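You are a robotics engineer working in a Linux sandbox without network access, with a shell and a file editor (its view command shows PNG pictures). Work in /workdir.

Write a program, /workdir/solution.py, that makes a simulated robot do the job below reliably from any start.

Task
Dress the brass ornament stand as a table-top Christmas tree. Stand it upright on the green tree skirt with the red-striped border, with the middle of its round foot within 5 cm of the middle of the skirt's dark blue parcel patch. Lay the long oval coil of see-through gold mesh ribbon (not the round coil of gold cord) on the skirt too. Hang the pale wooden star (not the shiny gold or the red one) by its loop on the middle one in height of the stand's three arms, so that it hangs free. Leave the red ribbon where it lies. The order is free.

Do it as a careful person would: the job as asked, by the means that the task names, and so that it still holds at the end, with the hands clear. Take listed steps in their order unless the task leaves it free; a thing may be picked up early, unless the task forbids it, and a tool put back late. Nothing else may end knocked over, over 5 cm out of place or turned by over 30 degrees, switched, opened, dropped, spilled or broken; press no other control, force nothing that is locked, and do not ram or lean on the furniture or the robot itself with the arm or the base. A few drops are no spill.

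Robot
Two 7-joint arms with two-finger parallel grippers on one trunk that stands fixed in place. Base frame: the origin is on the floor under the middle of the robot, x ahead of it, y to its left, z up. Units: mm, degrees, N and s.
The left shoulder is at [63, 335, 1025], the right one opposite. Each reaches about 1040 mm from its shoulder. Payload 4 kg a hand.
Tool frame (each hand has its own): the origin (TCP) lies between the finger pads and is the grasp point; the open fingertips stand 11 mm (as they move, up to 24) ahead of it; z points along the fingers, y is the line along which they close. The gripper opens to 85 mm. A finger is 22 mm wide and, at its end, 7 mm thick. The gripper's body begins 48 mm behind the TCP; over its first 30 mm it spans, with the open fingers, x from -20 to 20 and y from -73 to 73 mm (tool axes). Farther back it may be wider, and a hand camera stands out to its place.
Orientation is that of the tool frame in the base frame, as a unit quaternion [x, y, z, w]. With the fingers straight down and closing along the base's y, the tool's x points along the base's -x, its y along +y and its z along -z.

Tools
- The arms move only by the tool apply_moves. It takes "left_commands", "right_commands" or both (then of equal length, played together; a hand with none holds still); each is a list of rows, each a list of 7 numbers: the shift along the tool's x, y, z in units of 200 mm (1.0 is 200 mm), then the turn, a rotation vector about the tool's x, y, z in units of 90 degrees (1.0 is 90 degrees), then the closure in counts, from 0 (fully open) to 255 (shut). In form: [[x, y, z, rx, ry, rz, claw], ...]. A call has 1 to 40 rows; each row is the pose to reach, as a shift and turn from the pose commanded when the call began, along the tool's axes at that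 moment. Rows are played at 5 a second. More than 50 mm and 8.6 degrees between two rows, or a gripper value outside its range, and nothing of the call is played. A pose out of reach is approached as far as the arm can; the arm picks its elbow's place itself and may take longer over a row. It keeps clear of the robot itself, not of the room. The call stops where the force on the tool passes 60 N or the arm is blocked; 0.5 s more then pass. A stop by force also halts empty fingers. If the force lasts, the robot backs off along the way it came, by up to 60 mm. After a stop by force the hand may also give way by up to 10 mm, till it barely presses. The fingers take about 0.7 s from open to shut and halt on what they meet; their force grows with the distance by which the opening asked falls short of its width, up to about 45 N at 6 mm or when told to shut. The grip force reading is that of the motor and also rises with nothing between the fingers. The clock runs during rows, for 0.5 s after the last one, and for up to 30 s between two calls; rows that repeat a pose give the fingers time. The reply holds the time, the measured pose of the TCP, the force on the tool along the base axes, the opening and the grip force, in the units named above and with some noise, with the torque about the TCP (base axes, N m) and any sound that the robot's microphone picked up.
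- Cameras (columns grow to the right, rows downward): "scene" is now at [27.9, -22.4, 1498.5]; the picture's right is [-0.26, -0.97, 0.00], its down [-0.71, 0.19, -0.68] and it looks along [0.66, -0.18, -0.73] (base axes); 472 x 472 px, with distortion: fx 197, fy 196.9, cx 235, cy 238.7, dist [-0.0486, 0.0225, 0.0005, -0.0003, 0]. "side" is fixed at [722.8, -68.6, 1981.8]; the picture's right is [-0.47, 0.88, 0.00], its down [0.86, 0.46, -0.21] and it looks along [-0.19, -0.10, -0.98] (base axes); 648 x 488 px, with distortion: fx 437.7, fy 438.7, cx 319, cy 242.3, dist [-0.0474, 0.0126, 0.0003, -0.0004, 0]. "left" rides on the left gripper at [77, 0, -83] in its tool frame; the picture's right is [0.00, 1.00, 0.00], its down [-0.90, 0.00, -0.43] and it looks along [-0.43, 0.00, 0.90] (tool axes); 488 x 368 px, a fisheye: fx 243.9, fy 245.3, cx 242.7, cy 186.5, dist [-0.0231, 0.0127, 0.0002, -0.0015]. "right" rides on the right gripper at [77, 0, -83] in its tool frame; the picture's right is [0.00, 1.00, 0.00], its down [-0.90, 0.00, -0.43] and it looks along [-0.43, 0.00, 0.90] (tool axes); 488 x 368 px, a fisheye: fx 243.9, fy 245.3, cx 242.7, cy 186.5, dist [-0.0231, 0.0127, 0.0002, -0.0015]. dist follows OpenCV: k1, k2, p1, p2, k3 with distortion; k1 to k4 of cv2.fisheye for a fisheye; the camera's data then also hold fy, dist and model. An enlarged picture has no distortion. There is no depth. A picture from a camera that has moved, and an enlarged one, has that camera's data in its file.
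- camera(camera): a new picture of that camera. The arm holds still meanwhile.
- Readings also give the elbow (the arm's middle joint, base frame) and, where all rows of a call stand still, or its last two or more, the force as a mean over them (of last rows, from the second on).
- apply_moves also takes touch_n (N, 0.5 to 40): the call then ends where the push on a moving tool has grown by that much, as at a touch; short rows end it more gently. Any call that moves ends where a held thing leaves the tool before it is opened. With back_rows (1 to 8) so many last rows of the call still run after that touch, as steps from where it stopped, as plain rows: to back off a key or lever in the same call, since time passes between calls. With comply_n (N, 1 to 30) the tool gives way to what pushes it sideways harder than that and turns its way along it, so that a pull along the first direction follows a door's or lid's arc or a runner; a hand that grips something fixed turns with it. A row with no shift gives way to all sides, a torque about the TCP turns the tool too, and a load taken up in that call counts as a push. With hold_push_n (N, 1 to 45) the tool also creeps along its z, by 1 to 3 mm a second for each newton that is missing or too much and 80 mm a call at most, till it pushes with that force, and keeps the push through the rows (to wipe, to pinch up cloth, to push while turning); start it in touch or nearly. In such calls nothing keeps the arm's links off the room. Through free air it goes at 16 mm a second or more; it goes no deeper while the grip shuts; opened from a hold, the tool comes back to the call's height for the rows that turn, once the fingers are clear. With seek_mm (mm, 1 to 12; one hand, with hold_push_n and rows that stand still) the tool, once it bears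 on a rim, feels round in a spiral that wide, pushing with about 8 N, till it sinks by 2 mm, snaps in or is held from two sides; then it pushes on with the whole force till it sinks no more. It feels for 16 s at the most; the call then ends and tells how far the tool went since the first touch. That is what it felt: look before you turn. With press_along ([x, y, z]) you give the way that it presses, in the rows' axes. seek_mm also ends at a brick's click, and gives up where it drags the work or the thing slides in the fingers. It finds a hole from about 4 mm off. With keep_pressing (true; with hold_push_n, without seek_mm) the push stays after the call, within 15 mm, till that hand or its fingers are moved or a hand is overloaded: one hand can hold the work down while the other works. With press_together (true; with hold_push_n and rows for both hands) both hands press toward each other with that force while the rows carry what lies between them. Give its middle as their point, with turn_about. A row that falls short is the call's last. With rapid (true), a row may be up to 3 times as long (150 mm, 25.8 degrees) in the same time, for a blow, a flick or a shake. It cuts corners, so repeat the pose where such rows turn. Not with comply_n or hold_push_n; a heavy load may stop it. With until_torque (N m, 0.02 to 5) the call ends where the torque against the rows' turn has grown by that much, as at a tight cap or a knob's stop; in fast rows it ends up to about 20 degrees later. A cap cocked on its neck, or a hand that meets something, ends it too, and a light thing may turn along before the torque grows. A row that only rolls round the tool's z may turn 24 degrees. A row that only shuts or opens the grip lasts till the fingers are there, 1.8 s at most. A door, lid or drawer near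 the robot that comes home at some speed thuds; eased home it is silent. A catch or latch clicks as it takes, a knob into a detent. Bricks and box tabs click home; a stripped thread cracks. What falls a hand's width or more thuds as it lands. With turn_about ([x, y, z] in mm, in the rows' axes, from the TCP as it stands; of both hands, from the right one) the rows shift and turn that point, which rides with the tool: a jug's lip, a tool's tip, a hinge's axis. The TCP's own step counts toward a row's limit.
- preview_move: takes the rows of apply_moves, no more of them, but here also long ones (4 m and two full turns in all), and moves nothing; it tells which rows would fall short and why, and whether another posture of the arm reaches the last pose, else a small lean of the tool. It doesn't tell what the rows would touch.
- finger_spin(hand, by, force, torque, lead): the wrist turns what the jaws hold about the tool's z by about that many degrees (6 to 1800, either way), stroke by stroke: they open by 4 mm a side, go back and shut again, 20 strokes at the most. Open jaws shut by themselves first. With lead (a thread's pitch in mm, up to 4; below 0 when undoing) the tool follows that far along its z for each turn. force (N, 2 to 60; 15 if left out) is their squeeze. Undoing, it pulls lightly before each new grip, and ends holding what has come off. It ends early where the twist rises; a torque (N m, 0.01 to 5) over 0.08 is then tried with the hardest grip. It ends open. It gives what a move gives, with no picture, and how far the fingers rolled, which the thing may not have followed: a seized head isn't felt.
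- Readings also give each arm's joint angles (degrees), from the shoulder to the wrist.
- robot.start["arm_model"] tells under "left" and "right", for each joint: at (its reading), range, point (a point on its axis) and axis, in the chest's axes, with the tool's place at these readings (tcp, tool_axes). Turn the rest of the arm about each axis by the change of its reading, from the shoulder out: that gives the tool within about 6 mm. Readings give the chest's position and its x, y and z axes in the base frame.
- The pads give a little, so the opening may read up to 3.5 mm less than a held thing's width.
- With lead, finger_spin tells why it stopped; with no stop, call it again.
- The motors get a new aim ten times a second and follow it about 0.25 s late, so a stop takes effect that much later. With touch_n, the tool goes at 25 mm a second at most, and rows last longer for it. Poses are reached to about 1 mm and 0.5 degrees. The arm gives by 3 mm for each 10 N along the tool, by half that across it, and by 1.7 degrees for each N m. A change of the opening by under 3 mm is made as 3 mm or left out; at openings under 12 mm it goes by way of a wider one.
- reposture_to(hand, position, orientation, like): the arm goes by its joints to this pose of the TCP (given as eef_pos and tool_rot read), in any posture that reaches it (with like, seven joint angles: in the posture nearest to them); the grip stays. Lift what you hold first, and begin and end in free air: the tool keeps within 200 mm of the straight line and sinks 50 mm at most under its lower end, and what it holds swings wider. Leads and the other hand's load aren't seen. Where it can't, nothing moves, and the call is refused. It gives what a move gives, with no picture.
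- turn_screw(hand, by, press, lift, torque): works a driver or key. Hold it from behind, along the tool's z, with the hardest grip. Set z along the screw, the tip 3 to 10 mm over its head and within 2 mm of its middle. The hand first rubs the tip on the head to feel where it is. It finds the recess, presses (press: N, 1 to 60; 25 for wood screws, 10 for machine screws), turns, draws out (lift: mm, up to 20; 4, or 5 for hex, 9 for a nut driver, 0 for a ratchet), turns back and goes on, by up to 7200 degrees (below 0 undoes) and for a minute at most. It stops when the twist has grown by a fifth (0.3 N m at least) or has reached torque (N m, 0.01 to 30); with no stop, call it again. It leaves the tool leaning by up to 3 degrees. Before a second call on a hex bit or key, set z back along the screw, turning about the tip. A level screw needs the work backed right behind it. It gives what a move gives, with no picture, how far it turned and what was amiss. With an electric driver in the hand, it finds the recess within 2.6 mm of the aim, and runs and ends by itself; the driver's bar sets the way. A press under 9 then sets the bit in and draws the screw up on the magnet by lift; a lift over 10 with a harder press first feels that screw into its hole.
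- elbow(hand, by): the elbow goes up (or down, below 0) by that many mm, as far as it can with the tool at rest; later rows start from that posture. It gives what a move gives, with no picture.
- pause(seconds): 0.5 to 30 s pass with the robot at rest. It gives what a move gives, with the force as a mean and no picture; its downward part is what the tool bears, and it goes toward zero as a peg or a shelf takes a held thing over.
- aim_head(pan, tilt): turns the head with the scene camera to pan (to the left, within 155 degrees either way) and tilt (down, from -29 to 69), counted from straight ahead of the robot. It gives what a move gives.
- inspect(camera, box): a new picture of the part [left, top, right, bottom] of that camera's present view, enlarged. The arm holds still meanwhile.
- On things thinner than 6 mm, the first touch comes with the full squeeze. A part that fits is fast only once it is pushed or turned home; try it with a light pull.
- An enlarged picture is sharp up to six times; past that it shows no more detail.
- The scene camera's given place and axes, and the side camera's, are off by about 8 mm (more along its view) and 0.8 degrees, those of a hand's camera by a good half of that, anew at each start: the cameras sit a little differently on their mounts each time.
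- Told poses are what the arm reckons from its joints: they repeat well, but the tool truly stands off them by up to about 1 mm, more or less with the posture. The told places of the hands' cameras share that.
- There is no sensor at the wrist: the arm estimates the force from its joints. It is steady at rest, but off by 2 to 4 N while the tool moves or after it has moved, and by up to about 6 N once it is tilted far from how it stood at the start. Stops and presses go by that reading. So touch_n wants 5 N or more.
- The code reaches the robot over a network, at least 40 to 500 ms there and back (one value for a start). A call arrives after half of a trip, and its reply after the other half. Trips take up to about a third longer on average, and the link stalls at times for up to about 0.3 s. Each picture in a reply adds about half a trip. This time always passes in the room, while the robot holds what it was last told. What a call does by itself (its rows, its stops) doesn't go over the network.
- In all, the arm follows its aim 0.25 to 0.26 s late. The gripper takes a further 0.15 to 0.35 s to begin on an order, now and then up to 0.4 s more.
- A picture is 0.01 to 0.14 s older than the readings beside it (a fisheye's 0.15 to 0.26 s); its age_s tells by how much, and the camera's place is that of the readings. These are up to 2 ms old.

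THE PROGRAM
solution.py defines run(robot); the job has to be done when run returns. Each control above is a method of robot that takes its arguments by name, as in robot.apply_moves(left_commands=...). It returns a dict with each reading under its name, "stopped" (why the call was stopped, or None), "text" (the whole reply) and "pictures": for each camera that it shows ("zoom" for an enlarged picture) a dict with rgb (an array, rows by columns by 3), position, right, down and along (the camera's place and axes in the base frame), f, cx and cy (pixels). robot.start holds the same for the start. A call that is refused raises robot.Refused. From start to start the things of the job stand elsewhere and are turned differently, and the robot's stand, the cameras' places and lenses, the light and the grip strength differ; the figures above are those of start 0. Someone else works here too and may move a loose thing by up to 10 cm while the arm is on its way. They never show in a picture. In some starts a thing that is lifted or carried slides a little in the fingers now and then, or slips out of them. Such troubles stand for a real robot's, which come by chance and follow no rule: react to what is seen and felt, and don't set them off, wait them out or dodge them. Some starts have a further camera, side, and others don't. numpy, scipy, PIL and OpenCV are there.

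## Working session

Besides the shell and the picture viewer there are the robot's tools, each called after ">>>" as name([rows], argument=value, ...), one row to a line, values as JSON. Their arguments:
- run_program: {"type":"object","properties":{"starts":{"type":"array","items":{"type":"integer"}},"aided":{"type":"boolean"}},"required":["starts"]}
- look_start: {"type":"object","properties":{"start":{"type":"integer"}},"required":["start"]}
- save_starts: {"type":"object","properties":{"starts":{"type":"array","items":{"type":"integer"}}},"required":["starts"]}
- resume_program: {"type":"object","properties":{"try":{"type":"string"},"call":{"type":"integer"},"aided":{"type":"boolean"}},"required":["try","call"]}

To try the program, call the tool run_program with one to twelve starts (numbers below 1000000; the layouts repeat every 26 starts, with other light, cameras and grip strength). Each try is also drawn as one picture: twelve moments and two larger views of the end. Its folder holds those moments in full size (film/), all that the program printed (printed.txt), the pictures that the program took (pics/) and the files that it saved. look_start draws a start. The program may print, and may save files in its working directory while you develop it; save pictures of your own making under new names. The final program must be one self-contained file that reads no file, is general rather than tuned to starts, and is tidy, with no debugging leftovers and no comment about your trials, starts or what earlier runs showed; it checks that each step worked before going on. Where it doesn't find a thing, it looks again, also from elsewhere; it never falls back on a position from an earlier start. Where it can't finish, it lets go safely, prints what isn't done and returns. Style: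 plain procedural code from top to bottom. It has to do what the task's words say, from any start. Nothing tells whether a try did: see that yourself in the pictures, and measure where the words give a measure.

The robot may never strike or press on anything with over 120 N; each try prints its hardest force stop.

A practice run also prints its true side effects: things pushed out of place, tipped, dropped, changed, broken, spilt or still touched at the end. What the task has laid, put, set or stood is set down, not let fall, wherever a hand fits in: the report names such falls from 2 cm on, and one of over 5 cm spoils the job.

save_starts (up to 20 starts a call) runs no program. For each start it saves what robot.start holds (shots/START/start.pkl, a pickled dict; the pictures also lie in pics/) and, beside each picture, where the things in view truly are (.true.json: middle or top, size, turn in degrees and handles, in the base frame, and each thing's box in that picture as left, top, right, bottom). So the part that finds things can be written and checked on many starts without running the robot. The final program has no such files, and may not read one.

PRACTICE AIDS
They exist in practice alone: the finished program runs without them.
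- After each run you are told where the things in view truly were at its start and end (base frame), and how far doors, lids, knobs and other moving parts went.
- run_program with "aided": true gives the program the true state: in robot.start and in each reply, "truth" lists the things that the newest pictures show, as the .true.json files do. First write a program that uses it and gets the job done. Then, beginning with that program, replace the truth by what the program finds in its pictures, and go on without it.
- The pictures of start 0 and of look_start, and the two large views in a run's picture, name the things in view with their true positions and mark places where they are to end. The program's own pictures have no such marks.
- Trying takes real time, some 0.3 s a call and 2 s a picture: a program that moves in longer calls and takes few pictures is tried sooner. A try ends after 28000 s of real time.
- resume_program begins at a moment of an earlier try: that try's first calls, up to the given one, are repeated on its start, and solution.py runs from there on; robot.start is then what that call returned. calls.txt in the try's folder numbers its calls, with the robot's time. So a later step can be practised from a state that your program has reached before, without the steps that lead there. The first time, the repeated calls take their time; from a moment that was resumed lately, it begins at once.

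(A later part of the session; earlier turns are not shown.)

View /workdir/view/ends.png

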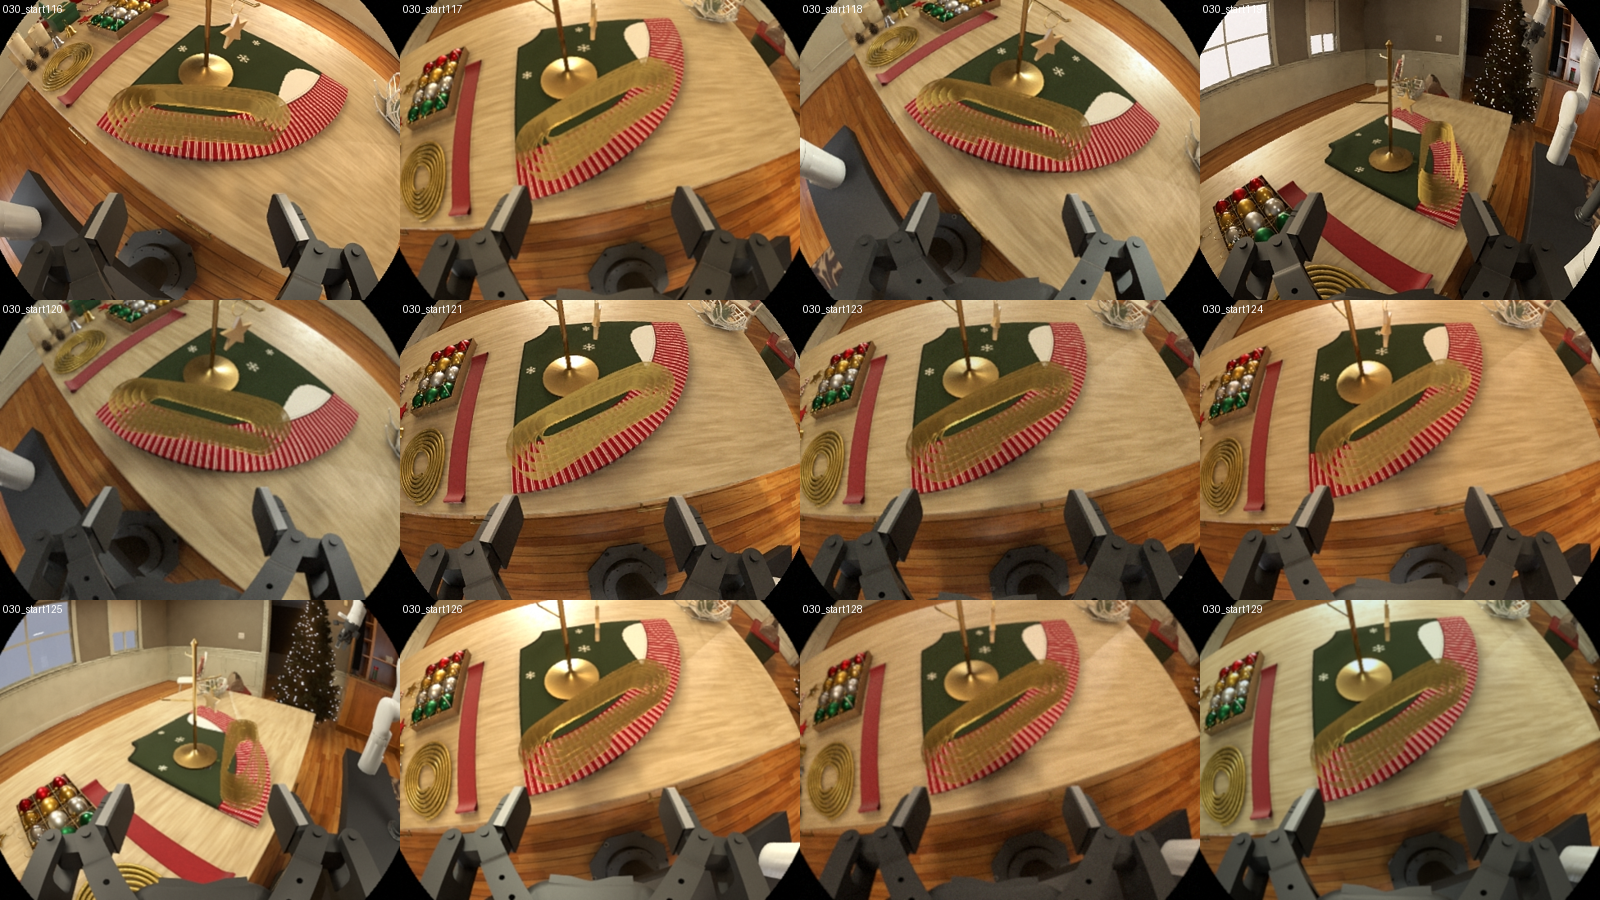

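```bash
cd /workdir && ls && wc -l sol/*.py && cat sol/p1_move.py
```

```text
__pycache__
dev
pics
runs
shots
sol
sol_v15
solution.py
start0
view
  346 sol/p1_move.py
  366 sol/p2_see.py
  499 sol/p3_job.py
 1211 total
"""Dress the brass ornament stand as a table-top Christmas tree.

The right hand carries the stand onto the parcel patch, turning its middle arm to the right, while
the left hand's camera watches that it does not slide. The right hand then threads the wooden
star's loop over this arm. Last, the left hand swings the mesh ribbon round the stand and lays it
on the skirt's near side. Things are found by fitting their outlines to the hands' pictures.
Units are mm and degrees, in the robot's base frame unless a comment says otherwise.
"""
import cv2
import numpy as np
from scipy.spatial.transform import Rotation, Slerp

UP = np.array([0.0, 0.0, 1.0])
OPEN, SHUT = 0, 255
TRIES = 5

# The stand, from the middle of its foot's underside.
FOOT_RADIUS, FOOT_RIM, POLE_RADIUS, STAND_HEIGHT, MIDDLE_ARM = 75.2, 6.2, 5.8, 385.0, 258.3
STAND_ARMS = ((130.0, 199.0), (0.0, MIDDLE_ARM), (65.0, 329.0))   # bearing from the middle arm, height
ARM_RADIUS, ARM_LENGTH, ARM_TIP = 2.5, 100.0, (107.2, 7.2)   # the upturned tip: reach, rise
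# The star, from its middle, with x toward the loop.
STAR_POINT, STAR_NOTCH, STAR_THICK, LOOP_AT, LOOP_RADIUS, LOOP_WIRE = 41.7, 18.6, 8.0, 60.5, 19.0, 0.8
LOOP_ROOM = LOOP_RADIUS - LOOP_WIRE - ARM_RADIUS   # how far an arm inside the loop can be from its middle
# The ribbon's coil: half the length of its straight part, the radii of its ends, its height.
COIL_STRAIGHT, COIL_OUTER, COIL_INNER, COIL_HEIGHT = 150.0, 59.0, 30.0, 63.0
# The skirt's thickness, and half the sides of its parcel patch.
SKIRT_THICK, PATCH_HALVES = 10.0, np.array([46.0, 51.0, 0.0])

# A hand, in its tool frame: the camera's place, the open fingertips' lead, and balls that cover it.
CAMERA_AT, FINGERTIP = np.array([77.0, 0.0, -83.0]), 10.5
HAND_BALLS = np.array([[0, 0, -250, 52], [0, 0, -200, 48], [0, 0, -150, 46], [0, 0, -110, 44], [50, 28, -165, 30],
                       [50, -28, -165, 30], [80, 0, -97, 27], [0, 48, -62, 28], [0, -48, -62, 28],
                       [0, 48, -25, 20], [0, -48, -25, 20], [0, 46, 3, 12], [0, -46, 3, 12]], float)
GRIPPER_BALLS = 9   # so many of them, the last ones, make up the gripper and its camera
# To be hung, the star is held between one point and the opposite side: the hand's turn, and the loop in the tool frame.
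HELD_TURN, HELD_LOOP = 18.0, np.array([57.5, 14.7, 8.0])

now = {}     # the latest readings, each hand's grip order and the arms' geometry
world = {}   # what has been seen: the table's height and the places of the things


# ---------------------------------------------------------------- geometry and kinematics

def heading(bearing):
    a = np.radians(bearing)
    return np.stack([np.cos(a), np.sin(a), np.zeros_like(a)], -1)


def bearing_of(v):
    return np.degrees(np.arctan2(v[..., 1], v[..., 0]))


def wrap(angle):
    return (angle + 180.0) % 360.0 - 180.0


def turned(v, angle):
    return v[0] * heading(angle) + v[1] * heading(angle + 90) + v[2] * UP


def unit(v):
    return v / (np.linalg.norm(v, axis=-1, keepdims=True) + 1e-12)


def aim(bearing, dip, roll=0.0):
    """Tool axes with the fingers along a bearing, dipped below level, and the camera on top but for a roll."""
    ahead, dip = heading(bearing), np.radians(dip)[..., None]
    z = ahead * np.cos(dip) - UP * np.sin(dip)
    x = ahead * np.sin(dip) + UP * np.cos(dip)
    return np.stack([x, np.cross(z, x), z], -1) @ Rotation.from_euler("z", roll, degrees=True).as_matrix()


def axes_of(poses):
    """The axes of a thing at poses: x, y, z, bearing and, for a thing that may lean, its turns about x and y."""
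    return Rotation.from_euler("zxy"[:poses.shape[-1] - 3], poses[..., 3:], degrees=True).as_matrix()


def placed(points, poses):
    """A thing's own points, for rows of its poses."""
    return (points.reshape(-1, 3) @ axes_of(poses).transpose(0, 2, 1) + poses[:, None, :3]).reshape(len(poses), *points.shape)


def segment_distance(points, a, b):
    t = np.clip(((points - a) * (b - a)).sum(-1) / (((b - a) ** 2).sum(-1) + 1e-9), 0, 1)
    return np.linalg.norm(points - a - t[..., None] * (b - a), axis=-1)


def learn_arms(start):
    axes, origin = np.array(start["chest axes"], float).T, np.array(start["chest position"], float)
    for hand, m in start["arm_model"].items():
        u, _, vt = np.linalg.svd(axes @ np.array(m["tool_axes"]).T)
        now[hand + " arm"] = dict(at=np.array(m["at"]), range=np.array(m["range"]), rot=u @ vt,
                                  axis=unit(np.array(m["axis"]) @ axes.T), tcp=axes @ m["tcp"] + origin,
                                  point=np.array(m["point"]) @ axes.T + origin)


def shoulder(hand):
    return now[hand + " arm"]["point"][1]


def forward(hand, q):
    """Tool places, tool axes, joint places and joint axes for rows of joint angles."""
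    arm, q = now[hand + " arm"], np.atleast_2d(q)
    rot, shift, points, axes = np.tile(np.eye(3), (len(q), 1, 1)), np.zeros((len(q), 3)), [], []
    for i in range(7):
        points.append(rot @ arm["point"][i] + shift)
        axes.append(rot @ arm["axis"][i])
        k, a = np.cross(np.eye(3), arm["axis"][i]), np.radians(q[:, i] - arm["at"][i])[:, None, None]
        rot = rot @ (np.eye(3) + np.sin(a) * k + (1 - np.cos(a)) * (k @ k))
        shift = points[-1] - rot @ arm["point"][i]
    return rot @ arm["tcp"] + shift, rot @ arm["rot"], np.stack(points, 1), np.stack(axes, 1)


def inverse(hand, q, place, rot, steps):
    """Least joint motion from q toward tool poses, as the arm itself moves; tells which got there."""
    q = np.array(np.atleast_2d(q), float)
    for step in range(steps + 1):
        tcp, tool, points, axes = forward(hand, q)
        turn = Rotation.from_matrix(rot @ tool.transpose(0, 2, 1)).as_rotvec()
        error = np.concatenate([(place - tcp) / 1000, turn], 1)
        if step == steps:
            return q, np.linalg.norm(error, axis=1) < 3e-3
        jac = np.concatenate([np.cross(axes, tcp[:, None] - points) / 1000, axes], 2)
        dq = np.degrees(jac @ np.linalg.solve(jac.transpose(0, 2, 1) @ jac + 1e-5 * np.eye(6), error[..., None]))[..., 0]
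        q += dq * np.minimum(1, 20 / (np.abs(dq).max(1, keepdims=True) + 1e-9))


def slack(hand, q):
    """Degrees left to the nearest joint limit, to a stretched elbow or to a straight wrist."""
    low, high = now[hand + " arm"]["range"].T
    room = np.minimum(q - low, high - q).min(-1)
    return np.minimum(np.minimum(room, q[..., 3] - 15), np.abs(q[..., 5]))


def arm_balls(hand, q):
    tcp, tool, points, _ = forward(hand, q)
    links = [points[:, a] + t * (points[:, b] - points[:, a]) for a, b in ((1, 3), (3, 5)) for t in (0.25, 0.5, 0.75, 1)]
    hand_balls = tcp[:, None] + HAND_BALLS[:, :3] @ tool.transpose(0, 2, 1)
    return np.concatenate([np.stack(links, 1), hand_balls], 1), np.r_[[62.0] * len(links), HAND_BALLS[:, 3]]


def clearance(hand, q, near_stand=False, near_ground=False):
    """Least gap between an arm and the table top, the coil, the robot and the stand, but for what the hand works at."""
    centres, radii = arm_balls(hand, q)
    gap = np.maximum(centres[..., 2] - world["table"] - SKIRT_THICK, shoulder(hand)[0] + 150 - centres[..., 0])
    if world.get("coil") is not None:
        above = centres[..., 2] - world["coil"][2] - COIL_HEIGHT
        gap = np.minimum(gap, np.maximum(coil_distance(world["coil"], centres), above))
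    if near_ground:
        gap[:, -GRIPPER_BALLS:] = np.inf
    gap = np.minimum(gap, np.hypot(centres[..., 0], centres[..., 1]) - 110)
    plate = np.abs(centres - (shoulder("left") + shoulder("right")) / 2 + [60, 0, 160]) - [130, 440, 30]
    gap = np.minimum(gap, np.linalg.norm(np.maximum(plate, 0), axis=-1))
    other = "left" if hand == "right" else "right"
    others, other_radii = arm_balls(other, joints(other))
    gap = np.minimum(gap, (np.linalg.norm(centres[:, :, None] - others[0], axis=-1) - other_radii).min(-1) - 20)
    if world.get("stand") is not None and not near_stand:
        gap = np.minimum(gap, stand_distance(centres))
    return (gap - radii).min(-1)


def depth_in(name, places):
    """How far places lie inside the outline of the table's top or of the skirt."""
    corners = world[name]
    inward = unit(np.roll(corners, -1, axis=0) - corners) @ [[0, 1], [-1, 0]]
    return (places[..., :2] @ inward.T - (corners * inward).sum(1)).min(-1)


def coil_axis(coil):
    half = COIL_STRAIGHT * heading(coil[3])
    return coil[:3] - half, coil[:3] + half


def coil_distance(coil, places):
    """How far places lie outside a coil (x, y, z, bearing), seen from above."""
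    return segment_distance(places[..., :2], *(end[:2] for end in coil_axis(coil))) - COIL_OUTER


def stand_rods(poses):
    """The pole, the arms and their tips as (end, end, radius), for rows of the stand's poses."""
    rods = [(40 * UP, (STAND_HEIGHT - 10) * UP, POLE_RADIUS)]
    for bearing, height in STAND_ARMS:
        root, bend, tip = (turned([out, 0, height + up], bearing) for out, up in ((POLE_RADIUS, 0), (ARM_LENGTH, 0), ARM_TIP))
        rods += [(root, bend, ARM_RADIUS), (bend, tip, ARM_RADIUS)]
    ends = placed(np.array([rod[:2] for rod in rods]), poses)
    return [(ends[:, k, 0], ends[:, k, 1], rod[2]) for k, rod in enumerate(rods)]


def stand_distance(places):
    return np.min([segment_distance(places, a[0], b[0]) - radius for a, b, radius in stand_rods(world["stand"][None])], axis=0)


def postures(hand, places, rots, each=24):
    """Elbow-up postures that reach tool poses, with the number of the pose that each one reaches."""
    places, rots = np.reshape(places, (-1, 3)), np.reshape(rots, (-1, 3, 3))
    index = np.repeat(np.arange(len(places)), each)
    wrist = places - 310 * rots[:, :, 2] - shoulder(hand)
    q = np.random.default_rng(0).uniform(-1, 1, (len(index), 7)) * [30, 20, 50, 20, 140, 90, 120] + [0, 45, 0, 90, 0, 0, 0]
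    q[:, 0] += (bearing_of(wrist) * np.sign(now[hand + " arm"]["axis"][0, 2]))[index] + 0.6 * q[:, 2]
    q, reached = inverse(hand, q, places[index], rots[index], 25)
    q = wrap(q)
    good = reached & (slack(hand, q) > 4) & (np.abs(q[:, 2]) < 85) & (q[:, 1] > -35) & (np.abs(q[:, 0]) < 140)
    return q[good], index[good]


def rehearse(hand, q, route, dip, roll=0.0, near_stand=True):
    """Follow straight tool paths (place, bearing; one or a row each) from postures q; gives the ease of each.

    The ease is the least of the joints' slack and of the arm's clearance on the way.
    """
    ease, ones = slack(hand, q), np.ones(len(q))
    for (p0, b0), (p1, b1) in zip(route, route[1:]) if len(q) else ():
        count = int(max(1, np.max(np.linalg.norm(p1 - p0, axis=-1)) / 45, np.max(np.abs(b1 - b0)) / 9))
        for t in np.arange(1, count + 1) / count:
            before, (q, reached) = q, inverse(hand, q, p0 + t * (p1 - p0), aim((b0 + t * (b1 - b0)) * ones, dip, roll), 3)
            reached &= (q[:, 5] * before[:, 5] > 0) & (np.abs(q - before).max(1) < 30)
            gap = clearance(hand, q, near_stand, near_ground=True) + (15 if near_stand else -10)
            ease = np.minimum(ease, np.where(reached, np.minimum(slack(hand, q), gap), -90))
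    return ease


# ---------------------------------------------------------------- moving

def keep(reply):
    now.update(reply)
    return reply


def joints(hand):
    return np.array(now[hand + "_joint angles"], float)


def tool_pose(hand):
    return np.array(now[hand + "_eef_pos"], float), Rotation.from_quat(now[hand + "_tool_rot"]).as_matrix()


def glide(robot, hand, poses, speed=150.0, touch=None):
    """Take the tool along straight lines through poses, easing in and out; tells whether it got through."""
    places, rots = (np.array(part) for part in zip(tool_pose(hand), *poses))
    rots = Rotation.from_matrix(rots)
    lengths, turns = np.linalg.norm(np.diff(places, axis=0), axis=1), (rots[:-1].inv() * rots[1:]).magnitude()
    marks = np.cumsum(np.r_[0, np.maximum(7.5 * lengths / speed, np.degrees(turns) / 4.5) + 1e-3])
    t = np.linspace(0, 1, int(max(np.ceil(marks[-1]), 2)) + 1)[1:]
    t = np.minimum(t * t * (3 - 2 * t), 1) * marks[-1]
    path, attitudes = np.stack([np.interp(t, marks, c) for c in places.T], 1), Slerp(marks, rots)(t)
    for first in range(0, len(t), 40):
        here, axes = tool_pose(hand)
        shifts = (path[first:first + 40] - here) @ axes / 200
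        spins = (Rotation.from_matrix(axes.T) * attitudes[first:first + 40]).as_rotvec(degrees=True) / 90
        rows = [[*shift, *spin, now[hand + " grip"]] for shift, spin in zip(shifts.tolist(), spins.tolist())]
        if keep(robot.apply_moves(**{hand + "_commands": rows}, **({"touch_n": touch} if touch else {})))["stopped"]:
            return False
        if np.linalg.norm(tool_pose(hand)[0] - path[:first + 40][-1]) > 6:
            return False
    return True


def move(robot, hand, place, rot=None, speed=150.0, touch=None):
    return glide(robot, hand, [(place, tool_pose(hand)[1] if rot is None else rot)], speed, touch)


def shift_by(robot, hand, shift, speed=150.0, touch=None):
    return move(robot, hand, tool_pose(hand)[0] + shift, speed=speed, touch=touch)


def set_grip(robot, hand, closure):
    """Open or shut the fingers; gives the opening that they come to."""
    now[hand + " grip"] = closure
    keep(robot.apply_moves(**{hand + "_commands": [[0, 0, 0, 0, 0, 0, closure]] * 3}))
    return now[hand + "_opening"]


def holds_star():
    return 55 < now["right_opening"] < 82


def route_gaps(hand, starts, ends, carrying, farthest):
    """The clearances along joint-space lines. Beyond the farthest x, things of no concern may stand."""
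    t = np.linspace(0, 1, 17)[1:, None, None]
    q = (starts + t * (ends - starts)).reshape(-1, 7)
    tcp, tool, _, _ = forward(hand, q)
    gap = np.minimum(clearance(hand, q), np.maximum(farthest - tcp[:, 0], tcp[:, 2] - world["table"] - 280))
    if carrying:   # the star is to stay low, over the table and clear of the stand
        loop = tcp + tool @ HELD_LOOP
        gap = np.minimum(gap, np.minimum(depth_in("top", tcp), world["table"] + 380 - tcp[:, 2]))
        gap = np.minimum(gap, np.minimum(loop[:, 2] - world["table"] - COIL_HEIGHT, stand_distance(loop) - 20))
    return gap.reshape(16, -1)


def plan_route(hand, goal, carrying):
    """The cost of a way to a posture through free air, and its postures, last first."""
    start, rng = joints(hand), np.random.default_rng(1)
    low, high = now[hand + " arm"]["range"].T
    blend = start + rng.uniform(0, 1, (300, 1)) * (goal - start)
    spread = rng.uniform(0.1, 1, (300, 1)) * rng.normal(size=(300, 7)) * [30, 25, 30, 25, 40, 40, 30]
    vias = np.vstack([(start + goal) / 2, np.clip(blend + spread - [0, 8, 0, 0, 0, 0, 0], low + 10, high - 10)])
    ends = np.array([start, goal])
    farthest, cost, least = forward(hand, ends)[0][:, 0].max() + 90, 0, np.inf
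    for leg in ((start, vias), (vias, goal)):
        gaps = route_gaps(hand, *leg, carrying, farthest)
        cost += np.linalg.norm(leg[1] - leg[0], axis=1) * (1 + np.mean((np.maximum(120 - gaps, 0) / 50) ** 2, axis=0))
        least = np.minimum(least, gaps.min(0))
    needed = min(25, route_gaps(hand, ends, ends, carrying, farthest).min() - 4)
    cost[0] *= 0.85
    cost = np.where(least < min(needed, 5), np.inf, cost + 30 * np.maximum(needed - least, 0))
    best = np.argmin(cost)
    return cost[best], [goal] if best == 0 else [goal, vias[best]]


def travel(robot, hand, goals, merits=(0.0,), carrying=False):
    """Take the arm by its joints to one of some postures, weighing their merits against the ways there."""
    goals, merits, routes = np.reshape(goals, (-1, 7)), np.array(merits, float), []
    while len(routes) < 3 and merits.max(initial=-np.inf) > -np.inf:
        best = np.argmax(merits)
        cost, way = plan_route(hand, goals[best], carrying)
        routes.append((0.04 * cost - merits[best], way))
        merits[np.abs(goals - goals[best]).max(1) < 60] = -np.inf
    cost, pending = min(routes, key=lambda route: route[0], default=(np.inf, []))
    while pending and cost < np.inf:
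        start, q = joints(hand), pending[-1]
        reach = np.abs(q - start).max()
        if reach < 60:
            tcp, tool, _, _ = forward(hand, q)
            try:
                reply = robot.reposture_to(hand=hand, position=tcp[0].tolist(), like=q.tolist(),
                                           orientation=Rotation.from_matrix(tool[0]).as_quat().tolist())
                if keep(reply)["stopped"] or carrying and not holds_star():
                    return False
                pending.pop()
                continue
            except robot.Refused:
                if reach < 12:
                    return False
        pending.append((start + q) / 2)
    return cost < np.inf


def comfort(hand, q):
    return np.minimum(slack(hand, q), 30) - 0.2 * np.abs(q[:, 2]) - 0.04 * np.abs(q - joints(hand)).sum(1)


def go_to(robot, hand, places, rots, carrying=False):
    """Take the hand to whichever of some poses it reaches in a near and comfortable posture."""
    q, _ = postures(hand, places, rots, each=80 if np.ndim(places) == 1 else 14)
    gaps = clearance(hand, q) if len(q) else np.zeros(0)
    return travel(robot, hand, q, np.where(gaps > 10, comfort(hand, q) + 0.6 * np.minimum(gaps, 100), -np.inf), carrying)
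```

```bash
cd /workdir && cat sol/p2_see.py
```

```text
# ---------------------------------------------------------------- pictures

def project(picture, points):
    """The pixel places of points, in a fisheye picture or an enlarged one."""
    x, y, z = np.moveaxis((points - picture["position"]).astype(np.float32) @ picture["axes"], -1, 0)
    if picture.get("model") == "fisheye":
        r = np.hypot(x, y) + 1e-6
        angle = np.arctan2(r, z)
        scale = angle * np.polyval(np.float32([*picture["dist"][::-1], 1]), angle * angle) / r
    else:
        scale = 1 / np.maximum(z, 1)
    return np.stack([picture["cx"] + picture["f"] * scale * x, picture["cy"] + picture.get("fy", picture["f"]) * scale * y], -1)


def reframed(picture, origin, axes):
    """The picture with its camera's place and axes given in another frame."""
    return dict(picture, position=(picture["position"] - origin) @ axes, axes=np.float32(axes.T @ picture["axes"]))


def soften(layer, sigma):
    return cv2.GaussianBlur(layer, (0, 0), sigma) if sigma else layer


def edge_layer(rgb):
    """Each pixel's edge strength against its surroundings, as a vector along twice the edge's normal angle."""
    lab = soften(cv2.cvtColor(rgb / np.float32(255), cv2.COLOR_RGB2Lab), 0.7)
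    gx, gy = cv2.Sobel(lab, -1, 1, 0), cv2.Sobel(lab, -1, 0, 1)
    vector = np.stack([(gx * gx - gy * gy).sum(2), 2 * (gx * gy).sum(2)], -1)
    strength = np.sqrt(np.linalg.norm(vector, axis=2)) + 1e-3
    return vector / (strength * (soften(strength, 3) + np.median(strength)))[..., None]


def free_view(picture, tcp, rot, opening):
    """Which pixels show the room, and neither the gripper nor the lens's rim."""
    rows, columns = np.indices(picture["rgb"].shape[:2])
    x, y = (columns - picture["cx"]) / picture["f"], (rows - picture["cy"]) / picture["f"]
    r = np.hypot(x, y) + 1e-6
    angle = r if picture.get("model") == "fisheye" else np.arctan(r)
    sight = np.stack([x, y, r / np.tan(angle)], -1) @ picture["axes"].T @ rot
    eye, free = (picture["position"] - tcp) @ rot, angle < 1.05
    tip = FINGERTIP + 13 * np.sqrt(max(1 - opening / 85, 0))
    for level in (-11, 0, 12):
        _, across, ahead = np.moveaxis(eye + sight * ((level - eye[0]) / np.minimum(sight[..., :1], -1e-3)), -1, 0)
        outward = np.abs(across) - opening / 2
        free &= (ahead > -28) & ((outward < -2) | (ahead > tip + 2 - np.clip(1.5 * (outward - 9), 0, 27)))
    return free


def develop(picture, hand):
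    """Set a hand's picture at its camera's true place and add the layers that the finders work on."""
    tcp, rot = tool_pose(hand)
    picture = dict(picture, axes=np.float32([picture["right"], picture["down"], picture["along"]]).T, edges=edge_layer(picture["rgb"]))
    if picture.get("model") == "fisheye" and now[hand + "_opening"] > 84.5:
        calibrate(hand, picture)
    picture["position"] = tcp + rot @ now.get(hand + " camera", CAMERA_AT)
    free = free_view(picture, tcp, rot, now[hand + "_opening"])
    red, green, blue = np.moveaxis(np.log(soften(np.float32(picture["rgb"]), 1) + 6), -1, 0)
    tint = np.stack([green, red - green, green - blue], -1)
    bright = free & (green > np.percentile(green[free], 55))
    light, redness, yellowness = np.moveaxis(tint - np.median(tint[bright], axis=0), -1, 0)   # against the table's wood

    def near(value, middle, width):
        return np.exp(-((value - middle) / width) ** 4)

    felt = near(redness, -0.27, 0.16) * near(yellowness, 0.2, 0.25) * (light < -0.3)
    layers = dict(free=1, patch=near(redness, -0.1, 0.2) * near(yellowness, -0.45, 0.3) * (light < -0.6) - felt,
                  skirt=felt + (redness > 0.25) * (yellowness < 0),
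                  gold=np.clip(yellowness / 0.25 - 0.3, 0, 1) * near(redness, 0.25 * yellowness, 0.17),
                  wood=near(redness, 0.03, 0.18) * near(yellowness, 0.1, 0.28) * (light > -0.5))
    picture.update({name: np.float32(layer * free) for name, layer in layers.items()}, edges=picture["edges"] * free[..., None])
    return picture


def sample(picture, name, pixels, sigma=0.0):
    """A layer's values at rows of pixel places, blurred by about so many pixels."""
    sigma = 1.5 ** round(np.log(sigma) / np.log(1.5)) if sigma > 0.6 else 0
    if (name, sigma) not in picture:
        layer = soften(picture[name], sigma)
        picture[name, sigma] = layer - soften(layer, 2.5 * sigma + 4) if name == "edges" else layer
    return cv2.remap(picture[name, sigma], np.float32(np.clip(pixels, -9, 9999)), None, cv2.INTER_LINEAR)


# ---------------------------------------------------------------- fitting outlines

def grid(*axes):
    return np.stack(np.meshgrid(*axes, indexing="ij"), -1).reshape(-1, len(axes)).astype(float)


def strokes(corners, count):
    """A chain of lines cut into strokes, so many to a line; a stroke is a pair of points."""
    corners, t = np.asarray(corners, float), np.arange(count)[:, None, None] / count + [[0], [1 / count]]
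    return (corners[:-1, None, None] + t * np.diff(corners, axis=0)[:, None, None]).reshape(-1, 2, 3)


def ring(radius, count, centre):
    return strokes(centre + radius * heading(np.linspace(0, 360, count + 1)), 1)


def edge_evidence(picture, ends, blur):
    """How well edges run along strokes."""
    a, b = np.moveaxis(project(picture, ends), 2, 0)
    (dx, dy), vector = np.moveaxis(b - a, -1, 0), sample(picture, "edges", (a + b) / 2, blur)
    return (vector[..., 0] * (dy * dy - dx * dx) - 2 * vector[..., 1] * dx * dy) / (dx * dx + dy * dy + 1), (a + b) / 2


def fall_of(layer):
    """The evidence that strokes lead from where a layer is strong to where it is weak."""
    def evidence(picture, ends, blur):
        a, b = np.moveaxis(project(picture, ends), 2, 0)
        return sample(picture, layer, a, blur) - sample(picture, layer, b, blur), b
    return evidence


def scores_of(pictures, evidence, poses, blur=0.0):
    """The mean evidence for a thing at each of some poses; what the pictures do not show counts against it by half."""
    total, shown = np.zeros((2, len(poses)))
    for picture in pictures:
        sigma = blur * picture["f"] / np.linalg.norm(np.median(poses[:, :3], axis=0) - picture["position"])
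        for part in (slice(first, first + 1000) for first in range(0, len(poses), 1000)):
            values, pixels = evidence(picture, poses[part], sigma)
            free = sample(picture, "free", pixels)
            total[part] += (values * free).mean(1)
            shown[part] += free.mean(1)
    return 2 * total / (shown + len(pictures))


def widened(rows, width):
    return np.pad(np.array(rows, float), ((0, 0), (0, width - len(rows[0]))))


def best_poses(pictures, evidence, poses, steps, blur, count=5, levels=5):
    """The poses that fit best, the best first, and their scores.

    The best few of the given poses climb, along the step vectors, in ever finer steps and sharper pictures.
    """
    steps, scores, best = widened(steps, poses.shape[1]), scores_of(pictures, evidence, poses, blur), []
    for _ in range(min(count, len(poses))):
        best.append(poses[np.argmax(scores)])
        scores[(np.abs(poses - best[-1]) <= 1.5 * np.abs(steps).max(0))[:, np.any(steps, axis=0)].all(1)] -= 9
    best, moves = np.array(best), grid(*[(0, -1, 1)] * len(steps)) @ steps
    for scale in np.repeat(0.5 ** np.arange(1, levels + 1), 2):
        trials = best[:, None] + scale * moves
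        scores = scores_of(pictures, evidence, trials.reshape(-1, poses.shape[1]), blur * scale).reshape(len(best), -1)
        best, scores = trials[np.arange(len(best)), scores.argmax(1)], scores.max(1)
    return best[np.argsort(-scores)], -np.sort(-scores)


def best_leaning(pictures, evidence, poses, steps, most, step, count):
    """As best_poses, for a thing that may lean so far from these poses."""
    leans = np.arange(-most, most + step / 2, step)
    poses = (widened(poses, 6)[:, None] + grid(*[[0]] * 4, leans, leans)).reshape(-1, 6)
    return best_poses(pictures, evidence, poses, np.vstack([widened(steps, 6), step * np.eye(6)[4:]]), 2, count)


def accepted(poses, scores, least):
    return poses[0] if scores[0] >= least else None


def outline_of(ends, evidence=edge_evidence):
    """The evidence for a level thing with these strokes."""
    return lambda picture, poses, blur: evidence(picture, placed(ends, poses), blur)


def calibrate(hand, picture):
    """Find the camera's true place on its hand from the open finger pads in all its pictures so far."""
    pad = np.concatenate([strokes([[11, 44, 6], [11, 44, -26.6]], 12), strokes([[11, 49.1, 6], [11, 49.1, -26.6]], 12),
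                          strokes([[11, 44, 7.7], [11, 49.1, 7.7]], 3), strokes([[11, 44, -26.6], [11, 49.1, -26.6]], 3),
                          strokes([[9, 42.5, -26.6], [-10.5, 42.5, -26.6], [-10.5, 42.5, 4]], 8),
                          strokes([[-6.5, 42.5, FINGERTIP], [7, 42.5, FINGERTIP]], 5)])
    pads = np.concatenate([pad, pad * [1, -1, 1]])
    now[hand + " edges"] = now.get(hand + " edges", 0) + picture["edges"]
    view = reframed(picture, picture["position"], tool_pose(hand)[1])
    view.update(edges=now[hand + " edges"], free=np.ones(picture["rgb"].shape[:2], np.float32))
    places = CAMERA_AT + grid(np.arange(-14, 15, 2), np.arange(-14, 15, 2), np.arange(-21, 22, 3))
    now[hand + " camera"] = -best_poses([view], outline_of(pads), with_bearings(-places, [0]), 2.5 * np.eye(4)[:3], 0.9)[0][0, :3]


def table_places(near, step):
    """Places on the table or the skirt: those round a last known place, or else all."""
    span = np.arange(0, 900 if near is None else 135, step)
    xy = (world["patch"] if near is None else near)[:2] + grid(*[np.r_[-span[:0:-1], span]] * 2)
    xy = xy[depth_in("top", xy) > 0]
    return np.c_[xy, world["table"] + SKIRT_THICK * (depth_in("skirt", xy) > 0)]


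def with_bearings(places, bearings):
    rows = np.repeat(places, len(bearings), axis=0)
    return np.c_[rows[:, :3], np.tile(bearings, len(places)), rows[:, 4:]]


def free_steps(picture, pose, step, turn):
    """Step vectors across and along the line of sight, and round the upright."""
    sight = unit(pose[:3] - picture["position"])
    across = unit(np.cross(sight, picture["axes"][:, 1]))
    return np.block([[step * np.array([across, np.cross(sight, across), 3 * sight]), np.zeros((3, 1))], [0, 0, 0, turn]])


# ---------------------------------------------------------------- finding the things

def trace(pictures, names, middle):
    """The convex outline of the largest level area round a place that is coloured as in these layers."""
    span = np.arange(-900, 901, 5)
    ground = (middle + grid(span, span, [0])).reshape(len(span), len(span), 3)
    votes = sum(sample(p, name, project(p, ground)) for p in pictures for name in names)
    shown = sum(sample(p, "free", project(p, ground)) for p in pictures)
    area = cv2.morphologyEx(np.uint8(votes > 0.5 * shown + 0.1), cv2.MORPH_CLOSE, np.ones((3, 3)))
    _, labels, sizes, _ = cv2.connectedComponentsWithStats(cv2.morphologyEx(area, cv2.MORPH_OPEN, np.ones((3, 3))))
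    largest = labels == 1 + np.argmax(sizes[1:, cv2.CC_STAT_AREA])
    return np.float64(cv2.convexHull(np.float32(ground[largest][:, :2]))[:, 0])


def find_skirt(pictures):
    """Find the parcel patch from several sides, and so the table's height; then trace the skirt and the table."""
    corners = np.array([[1, 1, 0], [-1, 1, 0], [-1, -1, 0], [1, -1, 0], [1, 1, 0]])
    square = np.stack([strokes(corners * (PATCH_HALVES + offset), 8).mean(1) for offset in (-5, 5)], 1)
    spokes = np.stack([radius * heading(np.arange(0.0, 360, 30)) for radius in (38, 90)], 1)
    places = grid(np.arange(300, 1050, 20), np.arange(-600, 600, 20), np.arange(-500, 0, 25) + shoulder("left")[2], [0])
    rough, _ = best_poses(pictures, outline_of(spokes, fall_of("patch")), places, np.diag([20, 20, 25, 0])[:3], 10, levels=2)
    poses, scores = best_poses(pictures, outline_of(square, fall_of("patch")), with_bearings(rough, np.arange(0, 180, 10)),
                               np.diag([10, 10, 12, 10]), 8)
    if scores[0] < 0.65:
        return False
    patch, table = poses[0, :3], poses[0, :3] - SKIRT_THICK * UP
    world.update(patch=patch, table=table[2], skirt=trace(pictures, ["skirt"], patch), top=trace(pictures, ["skirt", "wood"], table))
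    return True


def coil_evidence(picture, poses, blur):
    """How the gold tint falls across the coil's silhouette: its lower rim toward the camera, its upper rim away from it."""
    bearings = np.r_[np.linspace(-75, 75, 7), [90] * 7, np.linspace(105, 255, 7), [270] * 7]
    middles = (COIL_STRAIGHT - 8) * np.r_[[1] * 7, np.linspace(1, -1, 7), [-1] * 7, np.linspace(-1, 1, 7)][:, None] * heading(0.0)
    inner, outer = (placed(middles + (COIL_OUTER + offset) * heading(bearings), poses) for offset in (-22, 2))
    rise = COIL_HEIGHT * UP * (((outer - inner) * (picture["position"] - inner)).sum(-1, keepdims=True) < 0)
    inner, outer = project(picture, inner + rise), project(picture, outer + rise)
    return sample(picture, "gold", inner, blur) - sample(picture, "gold", outer, blur), inner


def find_coil(pictures, near=None):
    """The coil's middle and the bearing of its long axis, away from the robot."""
    poses = with_bearings(table_places(near, 20), np.arange(-90, 90, 7.5))
    poses, scores = best_poses(pictures, coil_evidence, poses, np.diag([20, 20, 0, 7.5])[[0, 1, 3]], 14, levels=3)
    return accepted(poses, scores, 0.48)


def coil_is_under(pictures, coil, side):
    """Whether the view from above the wall on one side shows the coil's other wall and far bend where expected."""
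    along, bend = np.arange(20, COIL_STRAIGHT + 1, 15), heading(np.arange(-60.0, 61, 15))
    mesh = np.r_[grid(along, [-45 * side], [20, 40]), [COIL_STRAIGHT, 0, 30] + 42 * bend]
    bare = np.r_[grid(along, [10 * side], [0]), grid(along, [-72 * side], [COIL_HEIGHT]), [COIL_STRAIGHT, 0, COIL_HEIGHT] + 75 * bend]
    return scores_of(pictures, outline_of(np.stack([mesh, bare], 1), fall_of("gold")), coil[None], 3)[0] > 0.28


def rod_edges(rods, counts, eye):
    """Strokes along both edges of the silhouettes of rods, so many to an edge."""
    edges = []
    for (a, b, radius), count in zip(rods, counts):
        along = a[:, None, None] + (b - a)[:, None, None] * strokes([0 * UP, UP], count)[..., 2:]
        side = radius * unit(np.cross(b - a, a - eye))[:, None, None]
        edges += [along + side, along - side]
    return np.concatenate(edges, 1)


def stand_outline(foot_count=36, rod_counts=(20, 7, 1, 7, 1, 7, 1)):
    """The evidence for the stand, from so many strokes round its foot and along each of its rods."""
    def evidence(picture, poses, blur):
        foot = placed(ring(FOOT_RADIUS, foot_count, FOOT_RIM * UP), poses)
        return edge_evidence(picture, np.concatenate([foot, rod_edges(stand_rods(poses), rod_counts, picture["position"])], 1), blur)
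    return evidence


def best_posts(pictures, near, lean=()):
    """The places where the stand's foot and pole fit best."""
    places, evidence = with_bearings(table_places(near, 6), [0 if near is None else near[3]]), stand_outline(18, [7])
    places = np.c_[places, np.tile(lean, (len(places), 1))]
    posts, _ = best_poses(pictures, evidence, places, np.diag([6, 6, 0, 0])[:2], 3, count=10, levels=2)
    return best_poses(pictures, evidence, posts, free_steps(pictures[0], posts[0], 3, 0)[:3], 2, count=3, levels=4)


def find_post(pictures, near):
    """The stand's place from its foot and pole alone, with its bearing and lean as last seen."""
    return accepted(*best_posts(pictures, near, near[4:]), 0.41)


def find_stand(pictures, near=None):
    """The middle of the stand's underside, the bearing of its middle arm and, if it does not stand level, its lean."""
    posts, bearings = best_posts(pictures, near)[0], np.arange(0, 360, 2)
    steps = free_steps(pictures[0], posts[0], 3, 4)
    poses, scores = best_poses(pictures, stand_outline(), with_bearings(posts, bearings), steps, 3, count=10)
    if scores[0] < (0.36 if near is None else 0.46):
        posts = best_leaning(pictures, stand_outline(18, [7]), posts, steps[:3], 12, 1.5, 4)[0][:2]
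        posts = (posts[:, None] + np.arange(-3, 4)[:, None] * widened(steps, 6)[2] / 3).reshape(-1, 6)
        leaning, better = best_leaning(pictures, stand_outline(), with_bearings(posts, bearings), steps, 1.5, 1.5, 10)
        if better[0] > scores[0] + 0.08:
            poses, scores = leaning, better - 0.06
    return accepted(poses, scores, 0.3 if near is None else 0.38)


def find_held_stand(pictures, near):
    """The pose of the stand in the other hand: about as expected, or lower."""
    steps = np.array([free_steps(pictures[-1], near, 3, 0)[0], [0, 0, 3, 0], [0, 0, 0, 4]])
    poses = near + grid(np.arange(-6, 7), np.arange(-38, 7), np.arange(-1, 2)) @ steps
    return accepted(*best_poses(pictures[-1:], stand_outline(), poses, steps, 3, levels=3), 0.25)


def find_arms(pictures, near):
    """The stand's pose made exact from its arms, seen along the middle one."""
    def evidence(picture, poses, blur):
        rods = [(poses[:, :3] + 220 * UP, poses[:, :3] + 350 * UP, POLE_RADIUS), *stand_rods(poses)[1:]]
        return edge_evidence(picture, rod_edges(rods, [8, 7, 1, 8, 3, 8, 2], picture["position"]), blur)

    steps = np.array([[*2 * heading(near[3] + 90), -1.2], [0, 0, 0, 1.2], [0, 0, 2, 0], [*4 * heading(near[3]), 0]])
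    poses = near[:4] + grid(np.arange(-5, 6), np.arange(-7, 8), np.arange(-6, 7), [0]) @ steps
    return accepted(*best_poses(pictures[-1:], evidence, poses, steps, 1.2, count=8, levels=4), 0.39)


def star_outline(count):
    """The evidence for the star's upper face, from so many strokes to a side."""
    corners = np.resize([STAR_POINT, STAR_NOTCH], 11)[:, None] * heading(np.arange(11) * 36.0)
    return outline_of(strokes(corners + STAR_THICK * UP, count))


def loop_outline(centre):
    return outline_of(np.concatenate([ring(LOOP_RADIUS + side * LOOP_WIRE, 24, centre) for side in (-1, 1)]))


def find_star(pictures, near=None):
    """The middle of the lying wooden star's underside, the bearing of its loop, and how it leans."""
    places = table_places(near, 5)
    if near is not None:
        places = np.vstack([places, places + 25 * UP, places + 55 * UP])
    spots = np.array_split(places[:, None] + np.r_[0 * UP[None], 14 * heading(np.arange(0.0, 360, 60))] + STAR_THICK * UP, 4)
    wood, shown = (sum(np.concatenate([sample(p, name, project(p, part)) for part in spots]).mean(1) for p in pictures)
                   for name in ("wood", "free"))
    places = places[wood > 0.6 * shown + 0.2]
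    if not len(places):
        return None
    poses, _ = best_poses(pictures, star_outline(2), with_bearings(places, np.arange(0, 72, 12)),
                          np.diag([5, 5, 0, 12])[[0, 1, 3]], 2.5, count=12, levels=2)
    steps = free_steps(pictures[-1], poses[0], 2.5, 5)
    poses, scores = best_poses(pictures, star_outline(4), poses, steps, 1.5, count=8)
    if near is not None:
        leaning, better = best_leaning(pictures, star_outline(4), poses[:1], steps, 30, 10, 4)
        if np.hypot(*leaning[0, 4:]) > 5 and better[0] > 1.05 * scores[0]:
            poses, scores = leaning, better
    poses = widened(poses[:1], 6) + grid([0], [0], [0], np.arange(0, 360, 72), [0], [0])
    loops = scores_of(pictures, loop_outline([LOOP_AT, 0, STAR_THICK / 2]), poses, 0.7)
    return accepted(poses[np.argsort(-loops)], scores, 0.35 if near is None else 0.55)


def find_held_loop(pictures, near):
    """The middle of the held star's loop in the right hand's tool frame; where it is expected, less evidence will do."""
    view = reframed(pictures[-1], *tool_pose("right"))
    poses = with_bearings(HELD_LOOP + grid(np.arange(-32, 21, 2), np.arange(-24, 25, 2), np.arange(-30, 21, 5)), [0])
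    poses, scores = best_poses([view], loop_outline(0 * UP), poses, free_steps(view, HELD_LOOP, 2, 0)[:3], 1.2)
    return accepted(poses[:, :3], scores, 0.25 if np.linalg.norm(poses[0, :3] - near) < 5 else 0.36)


def find_hung_star(pictures, stand):
    """The star's pose under the middle arm, in axes up, across and outward, from where its loop lets it hang."""
    axes = np.stack([UP, heading(stand[3] - 90), heading(stand[3])], 1)
    origin = stand[:3] + (MIDDLE_ARM - LOOP_ROOM - LOOP_AT) * UP
    poses = grid(np.arange(-9, 10, 3), np.arange(-15, 16, 3), np.arange(15, 106, 6), np.arange(-12, 13, 6))
    views = [reframed(picture, origin, axes) for picture in pictures]
    return accepted(*best_poses(views, star_outline(4), poses, np.diag([3, 3, 6, 6]), 2), 0.43)
```

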